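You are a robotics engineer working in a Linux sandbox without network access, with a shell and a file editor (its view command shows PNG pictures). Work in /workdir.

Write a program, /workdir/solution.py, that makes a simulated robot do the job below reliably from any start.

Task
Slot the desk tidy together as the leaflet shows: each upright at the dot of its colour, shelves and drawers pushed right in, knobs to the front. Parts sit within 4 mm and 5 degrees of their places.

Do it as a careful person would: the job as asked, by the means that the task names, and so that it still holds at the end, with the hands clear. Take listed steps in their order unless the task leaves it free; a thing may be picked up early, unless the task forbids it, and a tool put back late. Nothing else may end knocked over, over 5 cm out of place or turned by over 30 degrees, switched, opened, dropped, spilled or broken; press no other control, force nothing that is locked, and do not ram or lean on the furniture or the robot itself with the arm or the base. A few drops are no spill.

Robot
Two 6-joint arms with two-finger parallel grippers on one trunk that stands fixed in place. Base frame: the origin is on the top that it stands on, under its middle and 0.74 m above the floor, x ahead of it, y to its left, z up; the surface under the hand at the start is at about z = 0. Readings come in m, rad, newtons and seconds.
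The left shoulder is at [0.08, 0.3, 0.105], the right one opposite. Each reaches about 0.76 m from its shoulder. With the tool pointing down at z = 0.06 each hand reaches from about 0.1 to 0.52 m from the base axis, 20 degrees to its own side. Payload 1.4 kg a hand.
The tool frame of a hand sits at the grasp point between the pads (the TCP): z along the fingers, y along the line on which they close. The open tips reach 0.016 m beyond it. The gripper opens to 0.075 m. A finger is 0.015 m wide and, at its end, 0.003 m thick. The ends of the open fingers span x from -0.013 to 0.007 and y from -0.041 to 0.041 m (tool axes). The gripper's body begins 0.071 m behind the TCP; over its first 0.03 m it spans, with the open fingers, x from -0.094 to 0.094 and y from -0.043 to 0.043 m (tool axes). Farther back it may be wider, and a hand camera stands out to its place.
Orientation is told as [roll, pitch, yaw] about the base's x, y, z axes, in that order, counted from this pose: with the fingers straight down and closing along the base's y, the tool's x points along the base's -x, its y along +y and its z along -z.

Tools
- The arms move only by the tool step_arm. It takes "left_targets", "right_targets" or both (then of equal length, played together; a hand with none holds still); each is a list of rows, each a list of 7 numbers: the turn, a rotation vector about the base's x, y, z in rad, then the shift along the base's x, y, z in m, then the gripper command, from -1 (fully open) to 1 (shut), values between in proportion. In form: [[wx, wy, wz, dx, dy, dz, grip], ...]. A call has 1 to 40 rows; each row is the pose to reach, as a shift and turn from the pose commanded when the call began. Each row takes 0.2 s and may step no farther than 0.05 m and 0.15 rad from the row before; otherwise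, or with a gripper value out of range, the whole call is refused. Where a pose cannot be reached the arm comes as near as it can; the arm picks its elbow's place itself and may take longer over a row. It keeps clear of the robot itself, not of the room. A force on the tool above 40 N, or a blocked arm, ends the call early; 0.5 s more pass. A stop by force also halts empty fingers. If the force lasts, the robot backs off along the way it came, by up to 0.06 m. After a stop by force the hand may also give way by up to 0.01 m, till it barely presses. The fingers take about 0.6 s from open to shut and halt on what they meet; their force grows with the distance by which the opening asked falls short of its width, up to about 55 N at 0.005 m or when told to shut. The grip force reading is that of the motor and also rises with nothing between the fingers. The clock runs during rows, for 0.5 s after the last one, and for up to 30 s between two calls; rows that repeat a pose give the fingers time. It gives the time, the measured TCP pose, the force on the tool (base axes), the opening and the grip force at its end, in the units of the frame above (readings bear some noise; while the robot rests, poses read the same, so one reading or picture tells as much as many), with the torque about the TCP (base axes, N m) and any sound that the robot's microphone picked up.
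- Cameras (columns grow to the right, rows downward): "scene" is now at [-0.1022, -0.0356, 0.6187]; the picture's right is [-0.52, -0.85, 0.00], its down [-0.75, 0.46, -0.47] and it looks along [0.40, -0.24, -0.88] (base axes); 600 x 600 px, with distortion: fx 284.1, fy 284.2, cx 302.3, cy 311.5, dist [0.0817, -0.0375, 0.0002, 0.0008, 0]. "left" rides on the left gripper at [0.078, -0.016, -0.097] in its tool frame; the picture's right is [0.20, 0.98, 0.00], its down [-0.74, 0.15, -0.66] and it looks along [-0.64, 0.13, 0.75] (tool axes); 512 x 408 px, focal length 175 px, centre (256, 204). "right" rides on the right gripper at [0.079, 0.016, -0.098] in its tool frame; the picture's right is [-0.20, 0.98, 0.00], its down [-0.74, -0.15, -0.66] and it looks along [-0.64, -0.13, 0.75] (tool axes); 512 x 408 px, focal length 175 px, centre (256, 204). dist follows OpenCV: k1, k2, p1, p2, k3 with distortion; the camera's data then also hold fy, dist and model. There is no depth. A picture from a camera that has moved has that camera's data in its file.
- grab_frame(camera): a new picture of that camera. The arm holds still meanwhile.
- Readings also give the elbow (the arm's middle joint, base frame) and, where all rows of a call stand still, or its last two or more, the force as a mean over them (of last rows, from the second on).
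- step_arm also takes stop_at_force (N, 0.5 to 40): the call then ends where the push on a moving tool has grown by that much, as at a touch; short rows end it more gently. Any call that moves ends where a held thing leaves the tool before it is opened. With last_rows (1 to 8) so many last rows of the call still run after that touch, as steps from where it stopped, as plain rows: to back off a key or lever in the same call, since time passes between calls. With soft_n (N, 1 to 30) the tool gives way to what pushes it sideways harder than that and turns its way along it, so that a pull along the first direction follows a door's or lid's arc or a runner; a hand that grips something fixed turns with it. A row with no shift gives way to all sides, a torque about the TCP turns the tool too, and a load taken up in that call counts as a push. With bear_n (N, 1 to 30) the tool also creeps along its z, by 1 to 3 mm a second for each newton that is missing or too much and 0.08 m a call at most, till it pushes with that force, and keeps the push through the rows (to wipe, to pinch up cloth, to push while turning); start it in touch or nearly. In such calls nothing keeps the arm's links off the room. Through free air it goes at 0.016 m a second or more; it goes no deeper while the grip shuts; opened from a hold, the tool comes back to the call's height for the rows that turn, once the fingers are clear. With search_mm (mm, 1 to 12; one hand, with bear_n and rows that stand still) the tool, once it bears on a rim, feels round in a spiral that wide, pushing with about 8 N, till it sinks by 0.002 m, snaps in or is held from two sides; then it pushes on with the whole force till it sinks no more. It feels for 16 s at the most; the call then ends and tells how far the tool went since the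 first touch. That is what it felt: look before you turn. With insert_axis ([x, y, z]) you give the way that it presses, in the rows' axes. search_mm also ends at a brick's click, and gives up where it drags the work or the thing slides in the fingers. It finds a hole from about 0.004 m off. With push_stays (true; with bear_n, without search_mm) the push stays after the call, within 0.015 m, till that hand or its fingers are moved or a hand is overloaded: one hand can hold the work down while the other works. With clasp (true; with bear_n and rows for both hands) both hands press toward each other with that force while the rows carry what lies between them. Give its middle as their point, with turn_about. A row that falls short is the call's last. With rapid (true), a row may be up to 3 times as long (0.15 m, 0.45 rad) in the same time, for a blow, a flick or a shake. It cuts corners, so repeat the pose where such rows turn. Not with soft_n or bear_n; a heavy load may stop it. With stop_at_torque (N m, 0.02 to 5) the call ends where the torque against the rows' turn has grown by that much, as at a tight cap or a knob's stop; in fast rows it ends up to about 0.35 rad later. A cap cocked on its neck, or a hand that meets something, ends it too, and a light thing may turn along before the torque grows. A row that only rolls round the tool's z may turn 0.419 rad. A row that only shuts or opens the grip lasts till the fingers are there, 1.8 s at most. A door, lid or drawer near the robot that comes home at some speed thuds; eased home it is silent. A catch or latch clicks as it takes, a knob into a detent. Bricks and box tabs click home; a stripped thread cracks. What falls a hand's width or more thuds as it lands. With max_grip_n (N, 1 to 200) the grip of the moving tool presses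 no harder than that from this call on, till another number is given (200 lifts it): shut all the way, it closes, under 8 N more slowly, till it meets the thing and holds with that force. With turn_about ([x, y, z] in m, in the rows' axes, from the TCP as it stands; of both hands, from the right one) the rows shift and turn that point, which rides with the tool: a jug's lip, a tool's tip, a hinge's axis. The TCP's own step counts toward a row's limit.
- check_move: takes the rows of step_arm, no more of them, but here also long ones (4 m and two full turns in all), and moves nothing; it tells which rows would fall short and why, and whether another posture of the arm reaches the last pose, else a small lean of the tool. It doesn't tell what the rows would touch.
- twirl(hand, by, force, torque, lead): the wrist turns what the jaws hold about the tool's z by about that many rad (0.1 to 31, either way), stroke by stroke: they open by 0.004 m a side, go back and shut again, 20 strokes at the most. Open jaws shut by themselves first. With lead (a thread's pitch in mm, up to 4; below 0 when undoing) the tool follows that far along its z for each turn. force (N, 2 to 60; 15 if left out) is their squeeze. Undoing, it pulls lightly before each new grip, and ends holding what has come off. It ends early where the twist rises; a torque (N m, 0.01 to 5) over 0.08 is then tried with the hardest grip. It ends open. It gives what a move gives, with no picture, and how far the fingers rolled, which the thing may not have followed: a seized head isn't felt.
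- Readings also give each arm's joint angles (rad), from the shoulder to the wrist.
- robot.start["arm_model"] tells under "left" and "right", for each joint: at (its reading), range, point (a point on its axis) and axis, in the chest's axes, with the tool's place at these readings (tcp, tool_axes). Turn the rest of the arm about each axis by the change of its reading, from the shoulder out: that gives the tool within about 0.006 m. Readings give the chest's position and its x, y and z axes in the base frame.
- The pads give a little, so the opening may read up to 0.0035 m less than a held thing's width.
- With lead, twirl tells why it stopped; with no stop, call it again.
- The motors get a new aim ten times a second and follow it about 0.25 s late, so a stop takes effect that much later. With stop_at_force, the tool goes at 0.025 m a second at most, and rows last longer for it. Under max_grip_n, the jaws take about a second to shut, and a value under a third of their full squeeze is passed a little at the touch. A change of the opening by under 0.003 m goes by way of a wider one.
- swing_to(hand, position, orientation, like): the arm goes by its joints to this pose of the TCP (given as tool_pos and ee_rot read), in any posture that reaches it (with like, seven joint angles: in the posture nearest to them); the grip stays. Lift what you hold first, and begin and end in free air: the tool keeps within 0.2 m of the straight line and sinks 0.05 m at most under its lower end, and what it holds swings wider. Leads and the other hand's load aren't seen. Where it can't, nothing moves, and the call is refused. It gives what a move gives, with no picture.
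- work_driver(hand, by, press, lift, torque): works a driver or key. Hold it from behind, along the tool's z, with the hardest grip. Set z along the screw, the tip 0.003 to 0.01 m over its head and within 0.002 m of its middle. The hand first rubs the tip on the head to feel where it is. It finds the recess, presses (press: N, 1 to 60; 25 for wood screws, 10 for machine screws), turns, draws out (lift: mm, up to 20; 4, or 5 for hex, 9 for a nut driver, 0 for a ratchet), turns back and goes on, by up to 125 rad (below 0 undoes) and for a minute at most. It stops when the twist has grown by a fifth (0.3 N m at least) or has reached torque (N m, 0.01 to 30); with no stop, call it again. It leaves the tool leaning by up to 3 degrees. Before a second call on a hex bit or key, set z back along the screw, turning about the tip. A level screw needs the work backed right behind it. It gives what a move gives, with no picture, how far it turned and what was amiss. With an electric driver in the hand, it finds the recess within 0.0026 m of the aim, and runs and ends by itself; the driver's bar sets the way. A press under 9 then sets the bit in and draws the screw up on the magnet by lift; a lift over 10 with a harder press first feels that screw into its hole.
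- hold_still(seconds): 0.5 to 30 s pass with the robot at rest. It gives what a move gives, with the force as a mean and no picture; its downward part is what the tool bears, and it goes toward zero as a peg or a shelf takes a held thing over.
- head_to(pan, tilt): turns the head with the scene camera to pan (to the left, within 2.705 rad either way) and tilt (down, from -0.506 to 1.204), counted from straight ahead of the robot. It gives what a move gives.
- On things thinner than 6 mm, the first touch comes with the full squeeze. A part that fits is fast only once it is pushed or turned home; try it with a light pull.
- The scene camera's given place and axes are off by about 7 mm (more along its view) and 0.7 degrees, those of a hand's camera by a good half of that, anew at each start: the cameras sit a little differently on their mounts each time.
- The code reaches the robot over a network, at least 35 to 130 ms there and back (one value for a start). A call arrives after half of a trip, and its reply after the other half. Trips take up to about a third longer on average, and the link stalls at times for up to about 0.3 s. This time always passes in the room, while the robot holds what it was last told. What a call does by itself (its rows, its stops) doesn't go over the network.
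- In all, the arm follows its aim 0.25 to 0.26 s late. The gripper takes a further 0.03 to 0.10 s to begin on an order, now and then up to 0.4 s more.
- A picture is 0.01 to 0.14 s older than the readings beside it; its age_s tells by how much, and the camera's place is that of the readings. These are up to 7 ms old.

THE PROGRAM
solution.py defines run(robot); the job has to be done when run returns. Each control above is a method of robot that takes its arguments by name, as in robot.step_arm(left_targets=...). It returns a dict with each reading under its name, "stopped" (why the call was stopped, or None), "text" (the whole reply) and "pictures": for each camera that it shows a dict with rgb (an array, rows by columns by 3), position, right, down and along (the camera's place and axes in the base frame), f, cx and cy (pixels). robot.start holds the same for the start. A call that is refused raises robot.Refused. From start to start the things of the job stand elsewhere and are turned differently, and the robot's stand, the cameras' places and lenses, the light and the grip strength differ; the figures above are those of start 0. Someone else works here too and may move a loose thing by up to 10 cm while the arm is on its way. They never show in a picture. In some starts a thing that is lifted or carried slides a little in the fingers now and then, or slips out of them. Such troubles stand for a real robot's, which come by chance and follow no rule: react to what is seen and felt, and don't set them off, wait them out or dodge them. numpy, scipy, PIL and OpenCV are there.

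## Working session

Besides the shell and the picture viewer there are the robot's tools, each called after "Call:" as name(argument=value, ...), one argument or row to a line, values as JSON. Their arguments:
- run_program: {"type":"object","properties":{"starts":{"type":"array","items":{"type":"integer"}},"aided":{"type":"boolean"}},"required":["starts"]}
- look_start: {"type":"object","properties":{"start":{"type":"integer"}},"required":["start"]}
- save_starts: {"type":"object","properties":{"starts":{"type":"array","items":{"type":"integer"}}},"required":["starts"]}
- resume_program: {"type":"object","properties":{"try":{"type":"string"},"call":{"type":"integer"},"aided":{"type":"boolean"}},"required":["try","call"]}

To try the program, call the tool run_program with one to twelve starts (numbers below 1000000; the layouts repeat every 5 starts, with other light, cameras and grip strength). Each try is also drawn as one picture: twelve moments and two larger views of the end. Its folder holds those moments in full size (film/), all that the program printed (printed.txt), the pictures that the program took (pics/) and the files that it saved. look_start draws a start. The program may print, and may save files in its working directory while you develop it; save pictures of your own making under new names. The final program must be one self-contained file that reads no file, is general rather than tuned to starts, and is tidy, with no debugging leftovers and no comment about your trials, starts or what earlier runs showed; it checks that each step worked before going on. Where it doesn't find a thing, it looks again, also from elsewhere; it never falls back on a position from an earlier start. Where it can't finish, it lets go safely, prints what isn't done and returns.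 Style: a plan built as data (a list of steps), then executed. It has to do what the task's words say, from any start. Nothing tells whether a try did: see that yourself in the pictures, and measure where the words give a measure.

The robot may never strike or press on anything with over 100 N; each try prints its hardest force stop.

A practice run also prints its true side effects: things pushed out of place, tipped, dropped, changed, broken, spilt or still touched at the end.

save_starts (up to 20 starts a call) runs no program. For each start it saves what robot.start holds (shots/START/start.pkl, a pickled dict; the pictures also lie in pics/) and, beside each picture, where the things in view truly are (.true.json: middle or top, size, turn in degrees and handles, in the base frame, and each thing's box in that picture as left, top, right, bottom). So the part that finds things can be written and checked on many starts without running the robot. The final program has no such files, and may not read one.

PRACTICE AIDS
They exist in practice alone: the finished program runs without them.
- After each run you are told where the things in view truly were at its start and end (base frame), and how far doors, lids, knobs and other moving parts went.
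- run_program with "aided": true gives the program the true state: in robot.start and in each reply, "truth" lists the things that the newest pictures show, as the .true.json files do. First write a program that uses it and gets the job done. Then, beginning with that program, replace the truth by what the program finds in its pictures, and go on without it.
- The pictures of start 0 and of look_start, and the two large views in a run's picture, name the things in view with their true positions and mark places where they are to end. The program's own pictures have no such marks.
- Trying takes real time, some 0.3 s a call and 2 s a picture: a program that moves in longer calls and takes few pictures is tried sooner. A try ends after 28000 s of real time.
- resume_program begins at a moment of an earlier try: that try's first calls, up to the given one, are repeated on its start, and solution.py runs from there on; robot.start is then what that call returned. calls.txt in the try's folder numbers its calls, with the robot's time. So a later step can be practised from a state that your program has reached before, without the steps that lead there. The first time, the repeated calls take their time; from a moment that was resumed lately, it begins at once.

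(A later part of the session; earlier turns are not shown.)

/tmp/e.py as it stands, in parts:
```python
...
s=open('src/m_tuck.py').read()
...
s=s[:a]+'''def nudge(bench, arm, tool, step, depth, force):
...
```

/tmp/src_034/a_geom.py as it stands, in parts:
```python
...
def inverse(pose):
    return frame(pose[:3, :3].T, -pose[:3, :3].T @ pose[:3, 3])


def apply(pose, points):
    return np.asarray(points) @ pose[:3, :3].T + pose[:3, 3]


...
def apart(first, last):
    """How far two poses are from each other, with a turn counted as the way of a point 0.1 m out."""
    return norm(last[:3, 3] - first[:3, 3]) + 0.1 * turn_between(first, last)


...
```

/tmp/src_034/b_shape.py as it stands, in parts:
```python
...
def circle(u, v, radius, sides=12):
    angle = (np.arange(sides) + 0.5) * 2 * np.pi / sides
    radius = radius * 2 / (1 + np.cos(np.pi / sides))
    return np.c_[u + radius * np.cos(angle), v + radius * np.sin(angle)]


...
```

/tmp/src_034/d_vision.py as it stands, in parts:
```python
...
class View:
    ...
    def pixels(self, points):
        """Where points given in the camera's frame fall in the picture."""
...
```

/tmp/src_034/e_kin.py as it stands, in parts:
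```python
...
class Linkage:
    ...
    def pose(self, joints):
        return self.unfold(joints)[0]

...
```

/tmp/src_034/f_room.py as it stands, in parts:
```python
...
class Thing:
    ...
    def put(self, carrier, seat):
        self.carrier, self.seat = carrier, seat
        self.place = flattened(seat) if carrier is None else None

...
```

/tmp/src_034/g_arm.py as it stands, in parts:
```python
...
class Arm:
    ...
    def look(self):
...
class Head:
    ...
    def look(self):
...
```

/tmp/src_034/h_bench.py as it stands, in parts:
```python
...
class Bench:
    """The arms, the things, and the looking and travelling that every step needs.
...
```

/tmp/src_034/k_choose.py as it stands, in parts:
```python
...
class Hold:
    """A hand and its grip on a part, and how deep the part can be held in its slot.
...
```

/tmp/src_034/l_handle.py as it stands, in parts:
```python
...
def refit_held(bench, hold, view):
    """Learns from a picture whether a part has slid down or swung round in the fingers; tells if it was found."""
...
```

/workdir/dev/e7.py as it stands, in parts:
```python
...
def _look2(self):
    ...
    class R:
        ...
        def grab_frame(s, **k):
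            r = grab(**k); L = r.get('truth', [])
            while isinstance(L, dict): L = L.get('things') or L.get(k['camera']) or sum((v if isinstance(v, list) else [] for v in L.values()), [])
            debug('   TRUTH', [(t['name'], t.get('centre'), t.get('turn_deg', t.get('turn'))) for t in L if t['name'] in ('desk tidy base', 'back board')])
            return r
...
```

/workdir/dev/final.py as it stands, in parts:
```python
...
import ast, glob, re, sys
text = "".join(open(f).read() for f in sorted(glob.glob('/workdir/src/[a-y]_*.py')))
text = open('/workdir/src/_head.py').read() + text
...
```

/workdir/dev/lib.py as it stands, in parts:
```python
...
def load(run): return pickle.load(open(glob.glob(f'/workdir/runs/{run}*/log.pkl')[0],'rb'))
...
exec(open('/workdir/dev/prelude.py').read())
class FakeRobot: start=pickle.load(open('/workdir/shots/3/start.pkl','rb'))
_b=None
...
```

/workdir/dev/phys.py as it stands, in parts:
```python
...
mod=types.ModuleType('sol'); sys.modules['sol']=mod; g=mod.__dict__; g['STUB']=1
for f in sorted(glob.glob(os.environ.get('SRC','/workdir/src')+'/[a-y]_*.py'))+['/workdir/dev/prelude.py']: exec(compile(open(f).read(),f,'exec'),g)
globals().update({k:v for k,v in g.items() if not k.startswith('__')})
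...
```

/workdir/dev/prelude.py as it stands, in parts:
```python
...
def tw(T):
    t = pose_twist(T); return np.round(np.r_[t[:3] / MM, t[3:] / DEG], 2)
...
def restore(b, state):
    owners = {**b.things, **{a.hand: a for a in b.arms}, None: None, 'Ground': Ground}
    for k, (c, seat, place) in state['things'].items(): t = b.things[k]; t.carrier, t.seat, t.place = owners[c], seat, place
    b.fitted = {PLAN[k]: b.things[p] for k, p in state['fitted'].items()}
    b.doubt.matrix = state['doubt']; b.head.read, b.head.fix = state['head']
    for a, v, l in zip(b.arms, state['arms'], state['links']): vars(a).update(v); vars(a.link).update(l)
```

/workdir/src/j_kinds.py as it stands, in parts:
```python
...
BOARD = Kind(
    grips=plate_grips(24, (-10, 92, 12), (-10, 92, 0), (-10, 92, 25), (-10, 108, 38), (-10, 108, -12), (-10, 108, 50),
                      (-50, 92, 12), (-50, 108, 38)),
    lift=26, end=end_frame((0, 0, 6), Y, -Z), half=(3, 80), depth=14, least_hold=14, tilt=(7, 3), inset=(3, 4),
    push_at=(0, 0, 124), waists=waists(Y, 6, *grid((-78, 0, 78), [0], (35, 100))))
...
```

```bash
cd /workdir; for n in 022 024 052 054 061 064 071 079 087 090 098; do python3 -c "
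import json;j=json.load(open('runs/035_start108/pics/${n}_left.json'));print('$n',j)" | cut -c1-330; done; ls runs/036_start108/pics | grep png | tr '\n' ' '; cat src/f_room.py
```

```text
022 {'position': [0.1654, 0.098, 0.1687], 'right': [-0.185, 0.9828, 0.0025], 'down': [0.7449, 0.1386, 0.6526], 'along': [0.641, 0.1226, -0.7578], 'f': 174.9, 'cx': 256.0, 'cy': 204.0, 'age_s': 0.041}
024 {'position': [0.1671, 0.098, 0.1442], 'right': [-0.197, 0.9804, -0.0057], 'down': [0.7475, 0.154, 0.6462], 'along': [0.6344, 0.123, -0.7632], 'f': 174.9, 'cx': 256.0, 'cy': 204.0, 'age_s': 0.037}
052 {'position': [0.1703, 0.0976, 0.1721], 'right': [-0.2173, 0.9761, -0.0006], 'down': [0.7588, 0.1693, 0.6289], 'along': [0.6139, 0.1363, -0.7775], 'f': 174.9, 'cx': 256.0, 'cy': 204.0, 'age_s': 0.023}
054 {'position': [0.1669, 0.0967, 0.1434], 'right': [-0.2049, 0.9788, -0.0053], 'down': [0.7359, 0.1576, 0.6585], 'along': [0.6454, 0.131, -0.7525], 'f': 174.9, 'cx': 256.0, 'cy': 204.0, 'age_s': 0.028}
061 {'position': [0.1664, 0.0937, 0.1484], 'right': [-0.2094, 0.9778, -0.0027], 'down': [0.7465, 0.1617, 0.6455], 'along': [0.6316, 0.1332, -0.7638], 'f': 174.9, 'cx': 256.0, 'cy': 204.0, 'age_s': 0.033}
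064 {'position': [0.2604, 0.0733, 0.1462], 'right': [-0.9981, 0.06, 0.0159], 'down': [0.0551, 0.7365, 0.6742], 'along': [0.0287, 0.6738, -0.7384], 'f': 174.9, 'cx': 256.0, 'cy': 204.0, 'age_s': 0.024}
071 {'position': [0.264, 0.074, 0.1465], 'right': [-0.9986, 0.0533, 0.0002], 'down': [0.0411, 0.7672, 0.64], 'along': [0.034, 0.6391, -0.7683], 'f': 174.9, 'cx': 256.0, 'cy': 204.0, 'age_s': 0.046}
079 {'position': [0.4355, 0.4763, 0.247], 'right': [0.9774, 0.2046, 0.0549], 'down': [0.1193, -0.7459, 0.6553], 'along': [0.175, -0.6338, -0.7534], 'f': 174.9, 'cx': 256.0, 'cy': 204.0, 'age_s': 0.049}
087 {'position': [0.4405, 0.4768, 0.2122], 'right': [0.9777, 0.2102, 0.0009], 'down': [0.1592, -0.743, 0.65], 'along': [0.1374, -0.6354, -0.7599], 'f': 174.9, 'cx': 256.0, 'cy': 204.0, 'age_s': 0.031}
090 {'position': [0.2033, 0.2267, 0.2562], 'right': [0.0402, 0.9946, -0.0953], 'down': [0.8095, 0.0235, 0.5867], 'along': [0.5858, -0.1008, -0.8041], 'f': 174.9, 'cx': 256.0, 'cy': 204.0, 'age_s': 0.023}
098 {'position': [0.4558, 0.4667, 0.234], 'right': [0.9769, 0.2076, 0.0489], 'down': [0.1154, -0.7072, 0.6976], 'along': [0.1794, -0.6759, -0.7148], 'f': 174.9, 'cx': 256.0, 'cy': 204.0, 'age_s': 0.042}
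000_left.png 000_right.png 000_scene.png 010_scene.png 013_right.png 018_left.png 022_left.png 024_left.png 032_left.png 035_left.png 042_left.png 043_scene.png 048_left.png 050_left.png 060_left.png 063_left.png 065_left.png 067_left.png 082_left.png 090_right.png # ---------------------------------------------------------------- the things on the table, and ways round them

class Ground:
    """The carrier of a part that lies as it fell."""

    pose = np.eye(4)


class Thing:
    """Something that stands on the table, sits in another thing, is held by an arm or lies on the Ground.

    seat is its pose in its carrier, or as the last picture showed it; place is the best guess from all
    pictures of where it stands on the table.
    """

    def __init__(self, name, shape):
        self.name, self.shape = name, shape
        self.carrier, self.seat, self.place = None, None, None

    def put(self, carrier, seat):
        self.carrier, self.seat = carrier, seat
        self.place = flattened(seat) if carrier is None else None

    def correct(self, amounts):
        if self.place is not None:
            self.put(None, screw(self.twists @ amounts) @ self.place)

    @property
    def twists(self):
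        return freedom(self.place, (1, 1, 0), (0, 0, 1))

    @property
    def pose(self):
        return self.seat if self.carrier is None else self.carrier.pose @ self.seat

    @property
    def root(self):
        return self.carrier.root if isinstance(self.carrier, Thing) else self

    @property
    def middle(self):
        return apply(self.pose, self.shape.middle)

    @property
    def corners(self):
        return apply(self.pose, self.shape.hull.corners)

    @property
    def body(self):
        return self.shape, self.pose

    @property
    def obstacle(self):
        return self.shape.hull, self.pose


def rod(first, last, radius):
    """A hull round a straight stretch."""
    ball = np.r_[np.eye(3), -np.eye(3), grid(*[(-0.6, 0.6)] * 3)] * radius
    return Hull(np.r_[first + ball, last + ball])


LINK_RADIUS, CAMERA_RADIUS, FAR = 0.045, 0.022, 0.04
CAMERA_STALK = np.array([-0.02, 0, -0.13])
TRUNK = [rod(0 * Z, 0.04 * Z, 0.06), rod(0.04 * Z, np.array([-0.12, 0, 0.6]), 0.04)]
WALL = Hull(grid((0.72, 0.9), (-1.5, 1.5), (0, 1.5)))
UNSEEN = Hull(grid((0.15, 0.55), (-1, 1), (0, 0.15)))
LEAFLET_PROFILE = ((0.505, 0), (0.6, 0.27), (0.8, 0.27), (0.8, 0))


def leaflet_zone(right, left):
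    """The room that the leaflet would take along a stretch of the table's back."""
    return Hull(np.array([(x, y, z) for x, z in LEAFLET_PROFILE for y in (right, left)]))


def leaflet_zones(view):
    """The zones at the table's back where a picture does not show bare wood."""
    ys = np.arange(-1, 1, 0.02)
    wood = view.likeness_at(grid(np.arange(0.55, 0.68, 0.02), ys, [0.0]), view.blind)[:, PAINT_INDEX["table"]]
    covered = np.sort(wood.reshape(-1, len(ys)), axis=0)[-2] < 0.5
    ends = np.flatnonzero(np.diff(np.r_[0, covered, 0])).reshape(-1, 2)
    return [leaflet_zone(ys[first] - 0.05, ys[last - 1] + 0.05) for first, last in ends]


@cache
def gripper_hulls(opening_mm):
    return [Hull(lump) for lump in gripper_lumps(opening_mm * MM)]


@cache
def gripper_skin(opening_mm):
    """Points all over the fingers and the gripper's body, in the tool's frame."""
    return np.concatenate([hull.dots((7 if hull.bounds[0, 2] > -0.07 else 16) * MM)
                           for hull in gripper_hulls(opening_mm)])


def gaps_to(obstacles, points, radius=0):
    """For each of some (hull, pose) pairs: the least distance to each row of points with their radii."""
    gaps, radius = np.full((len(obstacles), len(points)), FAR), np.broadcast_to(radius, points.shape[1])
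    by_axis = np.ascontiguousarray(np.moveaxis(points, -1, 0), np.float32)
    reach = (radius + FAR).astype(np.float32)
    for least, (hull, pose) in zip(gaps, obstacles):
        corners, inside = apply(pose, hull.corners).astype(np.float32), True
        for values, low, high in zip(by_axis, corners.min(0), corners.max(0)):
            inside = inside & (values > low - reach) & (values < high + reach)
        row, point = np.nonzero(inside)
        if len(row):
            np.minimum.at(least, row, hull.distance(apply(inverse(pose), points[row, point])) - radius[point])
    return gaps


class Sweep:
    """How near an arm, with its fingers at some opening and its load, comes to the table and some obstacles."""

    def __init__(self, arm, obstacles, opening, load=()):
        self.link, self.obstacles = arm.link, obstacles
        dots = [apply(seat, shape.hull.dots(12 * MM)) for shape, seat in load]
        self.load_count, stalk = sum(map(len, dots)), np.linspace(arm.mount[:3, 3], CAMERA_STALK, 4)
        self.skin = np.concatenate([*dots, *dots, gripper_skin(round(opening / MM)), stalk])
        self.radius = np.r_[np.zeros(len(self.skin) - 4), [CAMERA_RADIUS] * 4, [LINK_RADIUS] * 13]

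    def gaps(self, joints, droop=0):
        """The distances to each obstacle, the arm's own column and the table (rows), for rows of joint angles.

        The load counts twice: as it is held, and hanging lower by some droop.
        """
        pose, places = self.link.unfold(joints)
        steps = np.linspace(0, 1, 6)[:, None]
        points = np.concatenate([apply_each(pose, self.skin),
                                 places[:, :1] + steps[1:] * (places[:, 1:2] - places[:, :1]),
                                 places[:, 1:2] + steps * (places[:, 2:3] - places[:, 1:2]),
                                 places[:, 3:], (places[:, 2:3] + places[:, 3:]) / 2], axis=1)
        points[:, :self.load_count, 2] -= np.reshape(droop, (-1, 1))
        own = gaps_to([self.link.column], points[:, :len(self.skin)], self.radius[:len(self.skin)])
        table = (points[..., 2] - self.radius).min(1) + 2 * MM
        return np.vstack([gaps_to(self.obstacles, points, self.radius), own, table])

    def exits(self, joints):
        """Joint angles on straight lines out from a pose: up, and along the gap between the fingers."""
        pose = self.link.pose(joints)
        along = cross(pose[:3, 1], Z)
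        poses = [shift(*far * (ahead * along + up * Z)) @ pose @ spin(y=far * lean)
                 for ahead, up in ((0, 1), (1, 0.1), (-1, 0.1), (0.7, 0.7), (-0.7, 0.7))
                 for far in (0.04, 0.1) for lean in (-3, 0, 3)]
        joints = self.link.joints(np.array(poses))
        return joints[leeway(joints) > 0]


class Route:
    """A search for a way through joint space that keeps a margin, or less from what is near at its ends.

    Away from the ends it leaves room for a load to droop, as it does when it swings or slides in the fingers.
    """

    def __init__(self, sweep, first, last, margin, droop):
        self.sweep, self.ends, self.margin, self.droop = sweep, np.array([first, last]), margin, droop
        gaps = sweep.gaps(self.ends)
        self.end_margins = np.minimum(gaps - 3 * MM, gaps / 2)[:, None]
        self.random = np.random.default_rng(0)

    def is_free(self, joints):
        away = norm((joints[:, None] - self.ends) * JOINT_LEVER)
        margins = np.minimum((self.end_margins + 0.08 * away).min(-1), self.margin)
        return np.all(self.sweep.gaps(joints, np.clip(0.2 * away.min(-1) - 0.008, 0, self.droop)) >= margins, axis=0)

    def joins(self, first, last):
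        line = np.linspace(first, last, 2 + int(np.abs(last - first) @ JOINT_LEVER / 0.02))
        return (len(line) <= 8 or self.is_free(line[2::5]).all()) and self.is_free(line).all()

    def grow(self, tree):
        """Adds free branches to a tree, which is a list of ways from its root."""
        tips, count = np.array([way[-1] for way in tree]), 24
        chosen = self.random.integers(len(tree))
        line = self.ends[0] + self.random.uniform(0, 1, (count, 1)) * (self.ends[1] - self.ends[0])
        aims = np.r_[line + self.random.normal((0, -0.3, -0.2, -0.2, 0, 0), (0.4, 0.4, 0.4, 0.6, 0.3, 0.4), (count, 6)),
                     self.sweep.exits(tips[chosen])[::1 if len(tree) == 1 else 2]]
        parents = norm((aims[:, None] - tips) * JOINT_LEVER).argmin(1)
        parents[count:] = chosen
        steps = np.clip(aims, JOINT_RANGE[0] + 0.04, JOINT_RANGE[1] - 0.04) - tips[parents]
        steps *= np.minimum(1, 0.2 / (np.abs(steps) @ JOINT_LEVER + 1e-9))[:, None]
        lines = tips[parents, None] + np.linspace(0.1, 1, 10)[:, None] * steps[:, None]
        reached = self.is_free(lines.reshape(-1, 6)).reshape(-1, 10).cumprod(1).sum(1)
        grown = [tree[parent] + [line[free - 1]] for parent, line, free in zip(parents, lines, reached) if free > 2]
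        tree += grown
        return grown

    def shortened(self, way):
        for _ in range(3):
            points = [*np.linspace(way[:-1], way[1:], 3, endpoint=False, axis=1).reshape(-1, 6), way[-1]]
            way, here = [points[0]], 0
            while here < len(points) - 1:
                farther = range(len(points) - 1, here + 1, -1)
                here = next((k for k in farther if self.joins(points[here], points[k])), here + 1)
                way.append(points[here])
            way = way[::-1]
        return way[::-1]

    def corners(self, rounds):
        """The corners of a free way, or None."""
        if self.joins(*self.ends):
            return self.ends
        trees = [[[end]] for end in self.ends]
        for side in islice(cycle((0, 1)), rounds):
            grown, others = self.grow(trees[side]), trees[1 - side]
            tips = np.array([way[-1] for way in others])
            for near in [grown[index] for index in self.random.permutation(len(grown))[:8]]:
                far = others[np.argmin(norm((tips - near[-1]) * JOINT_LEVER) + self.random.uniform(0, 0.15, len(tips)))]
                if self.joins(near[-1], far[-1]):
                    return self.shortened((near + far[::-1])[::1 - 2 * side])
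        debug("route failed", self.margin, self.end_margins.min(0), [len(tree) for tree in trees], *self.ends)
        return None
```

```bash
cd /workdir; python3 - <<'EOF'
import cv2, numpy as np, json
fs=['035_start108/pics/087_left','035_start108/pics/090_left','035_start108/pics/098_left','036_start108/pics/060_left','036_start108/pics/063_left','036_start108/pics/065_left']
ims=[]
for n in fs:
    im=cv2.imread('runs/'+n+'.png')[0:260,110:400]; im=cv2.resize(im,None,fx=2.2,fy=2.2,interpolation=cv2.INTER_CUBIC); cv2.putText(im,n[:3]+' '+n[-8:],(5,20),0,0.7,(0,255,255),2); ims.append(im)
    print(n,json.load(open('runs/'+n+'.json')))
cv2.imwrite('v/m108b.png',np.vstack([np.hstack(ims[:3]),np.hstack(ims[3:])]))
EOF
```

```text
035_start108/pics/087_left {'position': [0.4405, 0.4768, 0.2122], 'right': [0.9777, 0.2102, 0.0009], 'down': [0.1592, -0.743, 0.65], 'along': [0.1374, -0.6354, -0.7599], 'f': 174.9, 'cx': 256.0, 'cy': 204.0, 'age_s': 0.031}
035_start108/pics/090_left {'position': [0.2033, 0.2267, 0.2562], 'right': [0.0402, 0.9946, -0.0953], 'down': [0.8095, 0.0235, 0.5867], 'along': [0.5858, -0.1008, -0.8041], 'f': 174.9, 'cx': 256.0, 'cy': 204.0, 'age_s': 0.023}
035_start108/pics/098_left {'position': [0.4558, 0.4667, 0.234], 'right': [0.9769, 0.2076, 0.0489], 'down': [0.1154, -0.7072, 0.6976], 'along': [0.1794, -0.6759, -0.7148], 'f': 174.9, 'cx': 256.0, 'cy': 204.0, 'age_s': 0.042}
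036_start108/pics/060_left {'position': [0.4404, 0.4759, 0.2183], 'right': [0.979, 0.2041, -0.0003], 'down': [0.1546, -0.741, 0.6534], 'along': [0.1332, -0.6397, -0.757], 'f': 174.9, 'cx': 256.0, 'cy': 204.0, 'age_s': 0.047}
036_start108/pics/063_left {'position': [0.2054, 0.2239, 0.2374], 'right': [0.0461, 0.9934, -0.1049], 'down': [0.81, 0.0242, 0.5859], 'along': [0.5846, -0.1119, -0.8036], 'f': 174.9, 'cx': 256.0, 'cy': 204.0, 'age_s': 0.036}
036_start108/pics/065_left {'position': [0.1997, 0.2243, 0.2249], 'right': [0.0503, 0.9919, -0.1167], 'down': [0.8131, 0.0271, 0.5815], 'along': [0.5799, -0.1241, -0.8051], 'f': 174.9, 'cx': 256.0, 'cy': 204.0, 'age_s': 0.053}
```

View /workdir/v/m108b.png

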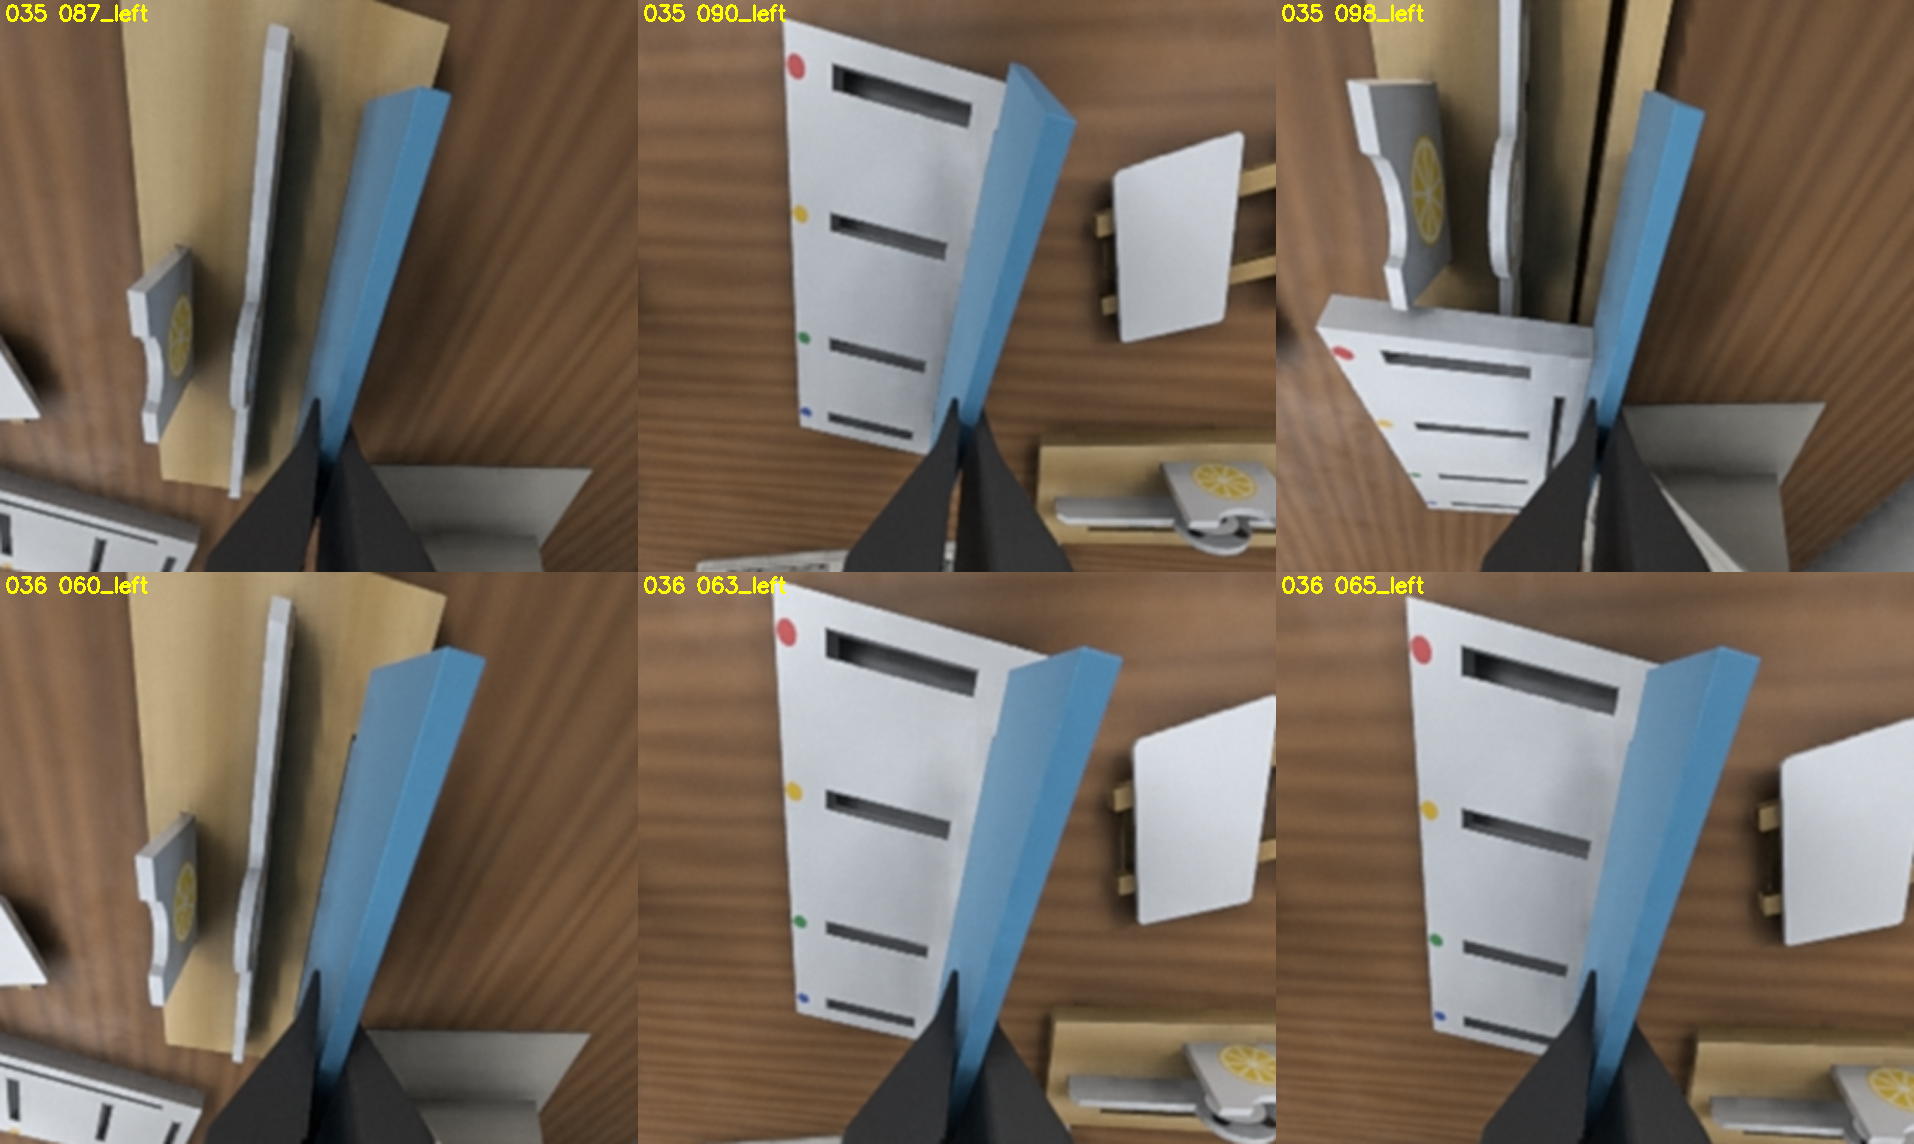

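```bash
cd /workdir; cat > dev/r108.py <<'EOF'
import sys, glob, json, pickle, types, cv2, numpy as np
STUB=1
exec("".join(open(f).read() for f in sorted(glob.glob('/workdir/src/[a-y]_*.py'))) + open('/workdir/dev/prelude.py').read())
def pic(run,n):
    j=json.load(open(f'/workdir/runs/{run}/pics/{n}.json')); j['rgb']=cv2.imread(f'/workdir/runs/{run}/pics/{n}.png')[...,::-1].copy(); return j
class R:
    Refused=Exception
    start=pickle.load(open('/workdir/shots/3/start.pkl','rb'))
    def grab_frame(s,camera): return {'pictures':{camera:s.p}}
r=R(); b=Bench(r); restore(b,pickle.load(open('/workdir/runs/036_start108/state2.pkl','rb')))
arm=b.arms[0]; arm.opening=0.0056; part=b.things['back board']
r.p=pic('035_start108','079_left'); arm.look()
g=min(BOARD.grips,key=lambda g: apart(part.pose@g.pose,arm.pose)); print(BOARD.grips.index(g), tw(g.pose))
h=Hold(arm,part,BOARD,g); h.first_seat=h.last_seat=inverse(g.pose); part.put(arm,h.first_seat)
ims=[]
for n in ('087','090','098','109','120','126'):
    r.p=pic('035_start108',n+'_left'); v=arm.look(); print(n)
    refit_held(b,h,v)
    im=cv2.resize(r.p['rgb'][...,::-1],None,fx=2,fy=2,interpolation=cv2.INTER_CUBIC)
    for p in v.pixels(apply(inverse(v.pose)@part.pose,part.shape.points)): cv2.circle(im,tuple(int(round(x*2+.5)) for x in p),1,(0,255,255),-1)
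    ims.append(im[:560,250:800])
cv2.imwrite('/workdir/v/r108.png',np.vstack([np.hstack(ims[:3]),np.hstack(ims[3:])]))
EOF
head -12 src/a_geom.py | grep -n import; python3 dev/r108.py; sed -n '/^class Outline/,$p' src/d_vision.py | head -220
```

```text
1:from contextlib import contextmanager, suppress
2:from dataclasses import dataclass, replace
3:from functools import cache, cached_property, partial
4:from itertools import cycle, islice, permutations, product
5:from operator import itemgetter
7:import cv2
8:import numpy as np
9:from scipy.spatial import ConvexHull
10:from scipy.spatial.transform import Rotation
8 [ -10.    0.  108.   -0. -168.   -0.]
087
   0.0   held back board 0.2 114 [-0.03  0.04  0.06 -0.37  0.15 -0.59]
   0.0   held back board 0.61 103 [ 0.13 -0.16 -3.09 -0.15  9.01 -0.52]
   0.0   held back board 0.4 112 [-8.1  -0.35 -0.43  0.18 11.74 -0.01]
090
   0.0   held back board 0.38 145 [ 1.66 -0.66 -3.72 -0.27  8.32  0.  ]
   0.0   held back board 0.37 152 [ 1.34 -0.14 -6.12 -0.46  2.17 -0.04]
   0.0   held back board 0.48 163 [ -3.29  -0.11 -17.03  -0.11  18.17  -0.05]
098
   0.0   held back board 0.51 153 [ -3.32   0.01 -17.35   1.03  17.41   0.68]
   0.0   held back board 0.56 144 [  1.71  -0.03 -11.87   0.55   3.86  -0.27]
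   0.0   held back board 0.51 140 [ -1.16  -0.12 -15.81   0.82  11.89   0.01]
109
   0.0   held back board 0.65 143 [  1.93  -0.52 -11.91  -0.37   4.    -0.24]
   0.0   held back board 0.6 145 [  1.93  -0.44 -11.69  -0.41   4.36  -0.09]
120
   0.0   held back board 0.69 141 [  2.04  -0.68 -12.21  -0.04   3.97  -0.18]
   0.0   held back board 0.64 143 [  1.59  -0.43 -13.71  -0.13   4.55  -0.06]
126
   0.0   held back board 0.72 126 [  2.06  -0.26 -12.68   2.34   3.74   0.4 ]
   0.0   held back board 0.72 128 [  1.59   0.15 -15.46   2.16   0.73   0.12]
class Outline:
    """The visible edge points of some bodies in a view, and the picture's edges found across each."""

    def __init__(self, view, bodies, others, reach):
        eye = inverse(view.pose)
        bodies = [(shape, eye @ pose) for shape, pose in bodies]
        scene = bodies + [(shape, eye @ pose) for shape, pose in others]
        points = np.concatenate([apply(pose, shape.points) for shape, pose in bodies])
        tangents = np.concatenate([shape.tangents @ pose[:3, :3].T for shape, pose in bodies])
        pixels = view.pixels(points)
        along = view.pixels(points + tangents * Shape.SPACING) - pixels
        length = norm(along) + 1e-9
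        thinned = np.diff(np.floor(np.cumsum(np.minimum(length / 2.5, 1))), prepend=0) > 0
        keep = np.flatnonzero(thinned & (points[:, 2] > 0.03) & view.shows(pixels))
        keep = keep[(1 - cast(scene, np.zeros(3), points[keep])[0]) * norm(points[keep]) < 0.4 * MM]
        self.view, self.count = view, len(keep)
        self.points, self.pixels = points[keep], pixels[keep]
        along = along[keep] / length[keep, None]
        self.normals = along[:, ::-1] * (1, -1)
        if self.count:
            self.find_edges(along, self.expected_contrast(scene, eye), reach)

    def expected_contrast(self, scene, eye):
        """The change of log colour across each edge; none where the background is unknown."""
        up, height = eye[:3, 2], self.view.pose[2, 3]
        rays = self.view.rays(np.r_[self.pixels + 0.6 * self.normals, self.pixels - 0.6 * self.normals])
        _, normal, paint, _ = cast(scene, np.zeros(3), rays)
        colour = PAINT_RGB[paint] * (0.58 + 0.42 * np.maximum(normal @ up, -0.3))[:, None]
        ground = apply(self.view.pose, rays * (height / np.maximum(-rays @ up, 1e-6))[:, None])
        on_top = (paint < 0) & np.all((ground[:, :2] > TABLE[0]) & (ground[:, :2] < TABLE[1]), axis=1)
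        colour[paint < 0] = np.nan
        colour[on_top] = PAINTS["table"]
        return np.nan_to_num(np.log(colour[:self.count] / colour[self.count:]))

    def find_edges(self, along, contrast, reach):
        steps = np.arange(-reach - 1, reach + 1.01, 0.5)
        lines = self.pixels[:, None] + steps[None, :, None] * self.normals[:, None]
        colour = np.maximum(sum(self.view.colours(lines + k * along[:, None]) for k in (-1, 0, 1)) / 3, 0)
        slope = norm(colour[:, 2:] - colour[:, :-2]) * self.view.shows(lines[:, 1:-1], 0)
        before, peak, after = slope[:, :-2], slope[:, 1:-1], slope[:, 2:]
        place = steps[2:-2] + 0.25 * (after - before) / np.maximum(2 * peak - before - after, 1e-6)
        size = peak * 170 / (colour[:, 2:-2].mean(2) + 35)
        strength = np.where((peak >= before) & (peak > after) & (peak > 3.5), 1 - 150 / (size ** 2 + 150), 0)
        change = np.log((colour[:, 4:] + 8) / (colour[:, :-4] + 8))
        light = contrast.mean(1, keepdims=True)
        hue = norm(contrast - light)[:, None]
        same_hue = np.clip(np.einsum("nsc,nc->ns", change, contrast - light) / (0.2 * hue ** 2 + 1e-9), 0, 1)
        same_light = (change.sum(2) * light > 0) | (np.abs(light) < np.where(hue > 0.2, 0.6, 0.3))
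        strength *= np.where(hue > 0.2, same_hue, 1) * same_light
        best = np.argsort(-strength, axis=1)[:, :2 + reach // 2]
        self.weight = np.clip(np.hypot(hue / 0.45, light / 0.7), 0.2, 1)[:, 0]
        self.strength = np.take_along_axis(strength, best, 1)
        self.offset = np.where(self.strength > 0, np.take_along_axis(place, best, 1), 1e3)

    def travel(self, motion):
        """How far each point goes across its edge, in pixels, if the bodies move so in the camera's frame."""
        return np.sum((self.view.pixels(apply(motion, self.points)) - self.pixels) * self.normals, axis=1)

    def slopes(self, twists):
        return np.stack([self.travel(screw(twist * 0.01)) * 100 for twist in twists.T], axis=1)

    def support(self, travel, width):
        """Each point's best edge: how well it fits, and how far off it lies."""
        miss = self.offset - travel[:, None]
        match = self.strength * np.exp(-0.5 * (miss / width) ** 2)
        best = match.argmax(1)
        rows = np.arange(self.count)
        return match[rows, best], miss[rows, best]

    def search(self, twists, reach, start):
        """The amounts of the twists that lay the most points on edges."""
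        slopes = self.slopes(twists).astype(np.float32)
        steps = np.arange(-reach - 1, reach + 1.01, 0.5)
        rows = (np.arange(self.count) * len(steps)).astype(np.int32)

        def merit(tries, width):
            match = self.strength[:, None] * np.exp(-0.5 * ((self.offset[:, None] - steps[:, None]) / width) ** 2)
            table = (match.max(2) * self.weight[:, None]).ravel()
            cells = np.clip(2 * (tries.astype(np.float32) @ slopes.T + reach + 1) + 0.5, 0, len(steps) - 1)
            score = table[cells.astype(np.int32) + rows].sum(1) / self.weight.sum()
            return score - 0.004 * np.sum((tries + start) ** 2, axis=1)

        return evolve(merit, -start[None], ((2.0, 2500), (1.6, 800), (1.2, 600), (0.9, 500), (0.8, 400)))


class HeldOutline(Outline):
    """The outline of a part in the fingers: its shading is unknown, and its few cross edges tell the most."""

    def expected_contrast(self, scene, eye):
        return np.zeros((self.count, 3))

    def find_edges(self, along, contrast, reach):
        super().find_edges(along, contrast, reach)
        rarity = np.sum((self.normals @ self.normals.T) ** 8, axis=1) ** -0.75
        self.weight = 0.6 * rarity / rarity.mean()


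class ShadedOutline(Outline):
    """The outline of a part in the tidy, where shadows may turn light and dark round."""

    def expected_contrast(self, scene, eye):
        contrast = super().expected_contrast(scene, eye)
        return contrast - 0.5 * contrast.mean(1, keepdims=True)


class Fit:
    """Lays the edges of rigidly joined bodies on those of a picture.

    twists (base frame) tell how the bodies may lie off their given poses. motion is the correction,
    quality the share of the visible outline that was found, and count the number of points on it.
    """

    def __init__(self, view, bodies, twists, others=(), reach=10, traced=Outline):
        eye = inverse(view.pose)
        rotation = eye[:3, :3]
        turns = rotation @ twists[3:]
        local = np.r_[rotation @ twists[:3] + cross(eye[:3, 3], turns.T).T, turns]
        self.amounts = np.zeros(twists.shape[1])
        self.motion, self.quality, self.count = np.eye(4), 0.0, 0
        self.doubt = twists @ twists.T
        for span in ([reach] if reach > 3 else []) + [3, 2]:
            outline = traced(view, [(shape, self.motion @ pose) for shape, pose in bodies], others, span)
            if outline.count < 12:
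                self.quality = 0.0
                return
            step = outline.search(local, span, self.amounts) if span > 3 else 0 * self.amounts
            slopes = outline.slopes(local)
            for width in (1.0, 0.8, 0.6, 0.5) if span > 2 else (0.5, 0.45, 0.4):
                match, miss = outline.support(outline.travel(screw(local @ step)), width)
                weighted = slopes.T * match * outline.weight / 0.6 ** 2
                firmness = weighted @ slopes + np.eye(len(step))
                step = step + np.linalg.solve(firmness, weighted @ np.clip(miss, -3, 3) - self.amounts - step)
            self.amounts = self.amounts + step
            self.motion = screw(twists @ step) @ self.motion
        match, _ = outline.support(outline.travel(screw(local @ step)), 0.8)
        self.outline, self.match, self.count = outline, match, outline.count
        self.quality = np.average(match, weights=outline.weight)
        self.doubt = twists @ np.linalg.solve(firmness, twists.T)

    @property
    def is_likely(self):
        """Whether more of the outline was found than chance gives; a long outline gains less by chance."""
        return self.quality > np.interp(self.count, (400, 800), (0.41, 0.3))


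def mark_votes(view, body, others):
    """From -1 to 1: whether a body's marks show in a picture about where they should; hidden ones tell nothing."""
    (shape, pose), eye, votes = body, view.pose[:3, 3], []
    for mark in shape.prisms:
        if mark.paint != shape.paint:
            points = apply(pose, mark.inner_points())
            _, _, paint, owner = cast([body, *others], eye, points - eye)
            size = 3 + 2 * round(3 * view.pixels_per_mm(points[0]))
            near = cv2.dilate(view.likeness[..., mark.paint], np.ones((size, size)))[..., None]
            votes += list(view.read_off(2 * near - 1, points, view.blind)[:, 0] * (paint == mark.paint) * (owner == 0))
    return np.mean(votes or 0)


def likely_lie(views, body, others, lumps, area, steadiness):
    """The share found of the outline of a body that has tumbled from its pose, and the pose that suits best.

    steadiness is how much each radian of turning counts against a pose.
    """
    shape, before = body
    silhouette = Silhouette(views, shape, lumps)

    def judged(pose):
        plainest = sorted(views, key=lambda view: Outline(view, [(shape, pose)], others, 2).count)[-2:]
        qualities = []
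        for view, spread in zip(cycle(plainest), (6, 6, 5, 5)):
            pivot = pose @ shift(*shape.middle)
            fit = Fit(view, [(shape, pose)], freedom(pivot, spread, spread / 2), others,
                      round(4 + 2.5 * spread * view.pixels_per_mm(pivot[:3, 3])))
            pose = fit.motion @ pose if fit.quality > LIKELY else pose
            qualities.append(fit.quality)
        quality, marks = np.mean(qualities[2:]), np.mean([mark_votes(view, (shape, pose), others) for view in views])
        score = quality + 0.3 * marks + silhouette.merit(pose[None], 150)[0] - steadiness * turn_between(before, pose)
        debug("   lie", round(score, 2), np.round(qualities, 2), round(marks, 2), tw(pose @ shift(*shape.middle)))
        return score, quality, pose

    best = max(map(judged, [before, *silhouette.likely_poses(area)]), key=itemgetter(0))[2]
    return max(map(judged, shape.flips(best)), key=itemgetter(0))[1:]
```

View /workdir/v/r108.png

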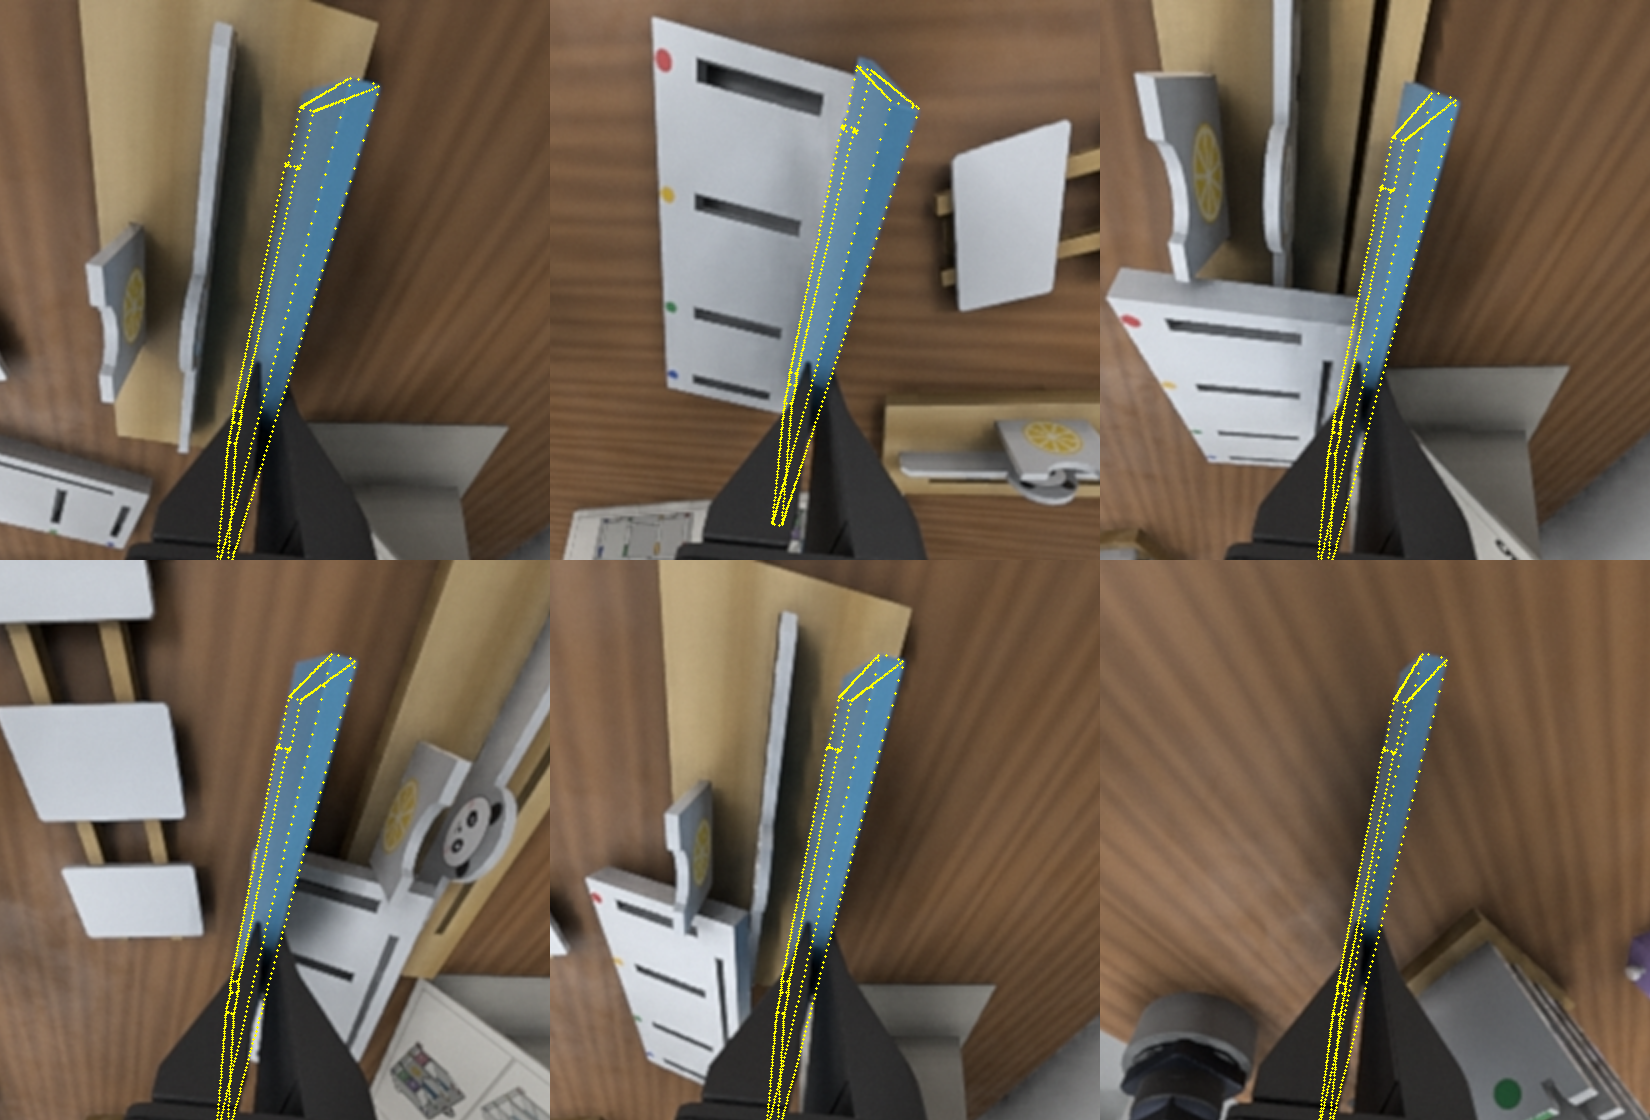

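```bash
cd /workdir; sed -i "s/r.p=pic('035_start108','079_left'); arm.look()/r.p=pic('036_start108','060_left'); arm.look()/; s/apart(part.pose@g.pose,arm.pose))/apart(at(z=26)@part.pose@g.pose,arm.pose))/" dev/r108.py; python3 dev/r108.py; grep "hold " runs/036_start108/debug.txt | tail -2
```

```text
2 [-10.   0.  92.   0. 180.   0.]
087
   0.0   held back board 0.46 167 [ 1.5   0.43  0.26 -0.67 -0.09 -0.2 ]
   0.0   held back board 0.74 101 [  1.85  -0.26 -18.67   0.14  -0.1   -0.03]
090
   0.0   held back board 0.3 146 [  2.26  -0.96 -19.1   -0.02  -0.25   0.22]
   0.0   held back board 0.33 178 [ 0.84 -0.48 -5.88 -1.11  4.43  0.21]
   0.0   held back board 0.31 190 [ -1.35  -0.41 -10.47  -0.9   10.74   0.71]
098
   0.0   held back board 0.28 148 [  0.96  -0.15 -18.59   0.34   0.15   0.29]
   0.0   held back board 0.36 165 [-1.34 -0.27 -2.89 -0.39 -1.41  0.2 ]
   0.0   held back board 0.34 165 [ -4.21  -0.22 -15.77   0.83  -7.83   0.88]
109
   0.0   held back board 0.28 149 [  1.65  -0.85 -18.87  -0.6    0.19   0.33]
   0.0   held back board 0.53 157 [ 4.83 -0.64 -6.57 -1.37 -0.18  0.3 ]
   0.0   held back board 0.45 155 [ 5.51 -0.46 -8.15 -1.44  0.45  0.35]
120
   0.0   held back board 0.46 155 [ 4.89 -0.5  -6.59 -1.23  0.06  0.57]
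   0.0   held back board 0.49 161 [ 4.82 -0.43 -6.12 -1.23 -3.65 -0.01]
   0.0   held back board 0.47 157 [ 5.49 -0.36 -6.65 -1.28 -2.09  0.3 ]
126
   0.0   held back board 0.47 143 [ 4.71  0.31 -6.5   0.87  0.26  1.02]
   0.0   held back board 0.45 149 [ 3.49  0.25 -4.76  0.88 -3.43  0.66]
   0.0   held back board 0.46 150 [ 3.57  0.28 -5.1   0.9  -3.16  0.67]
  81.1 hold push in the purple drawer purple drawer right 0 56
  81.1 hold stand the back board in the base back board left 2 14
```

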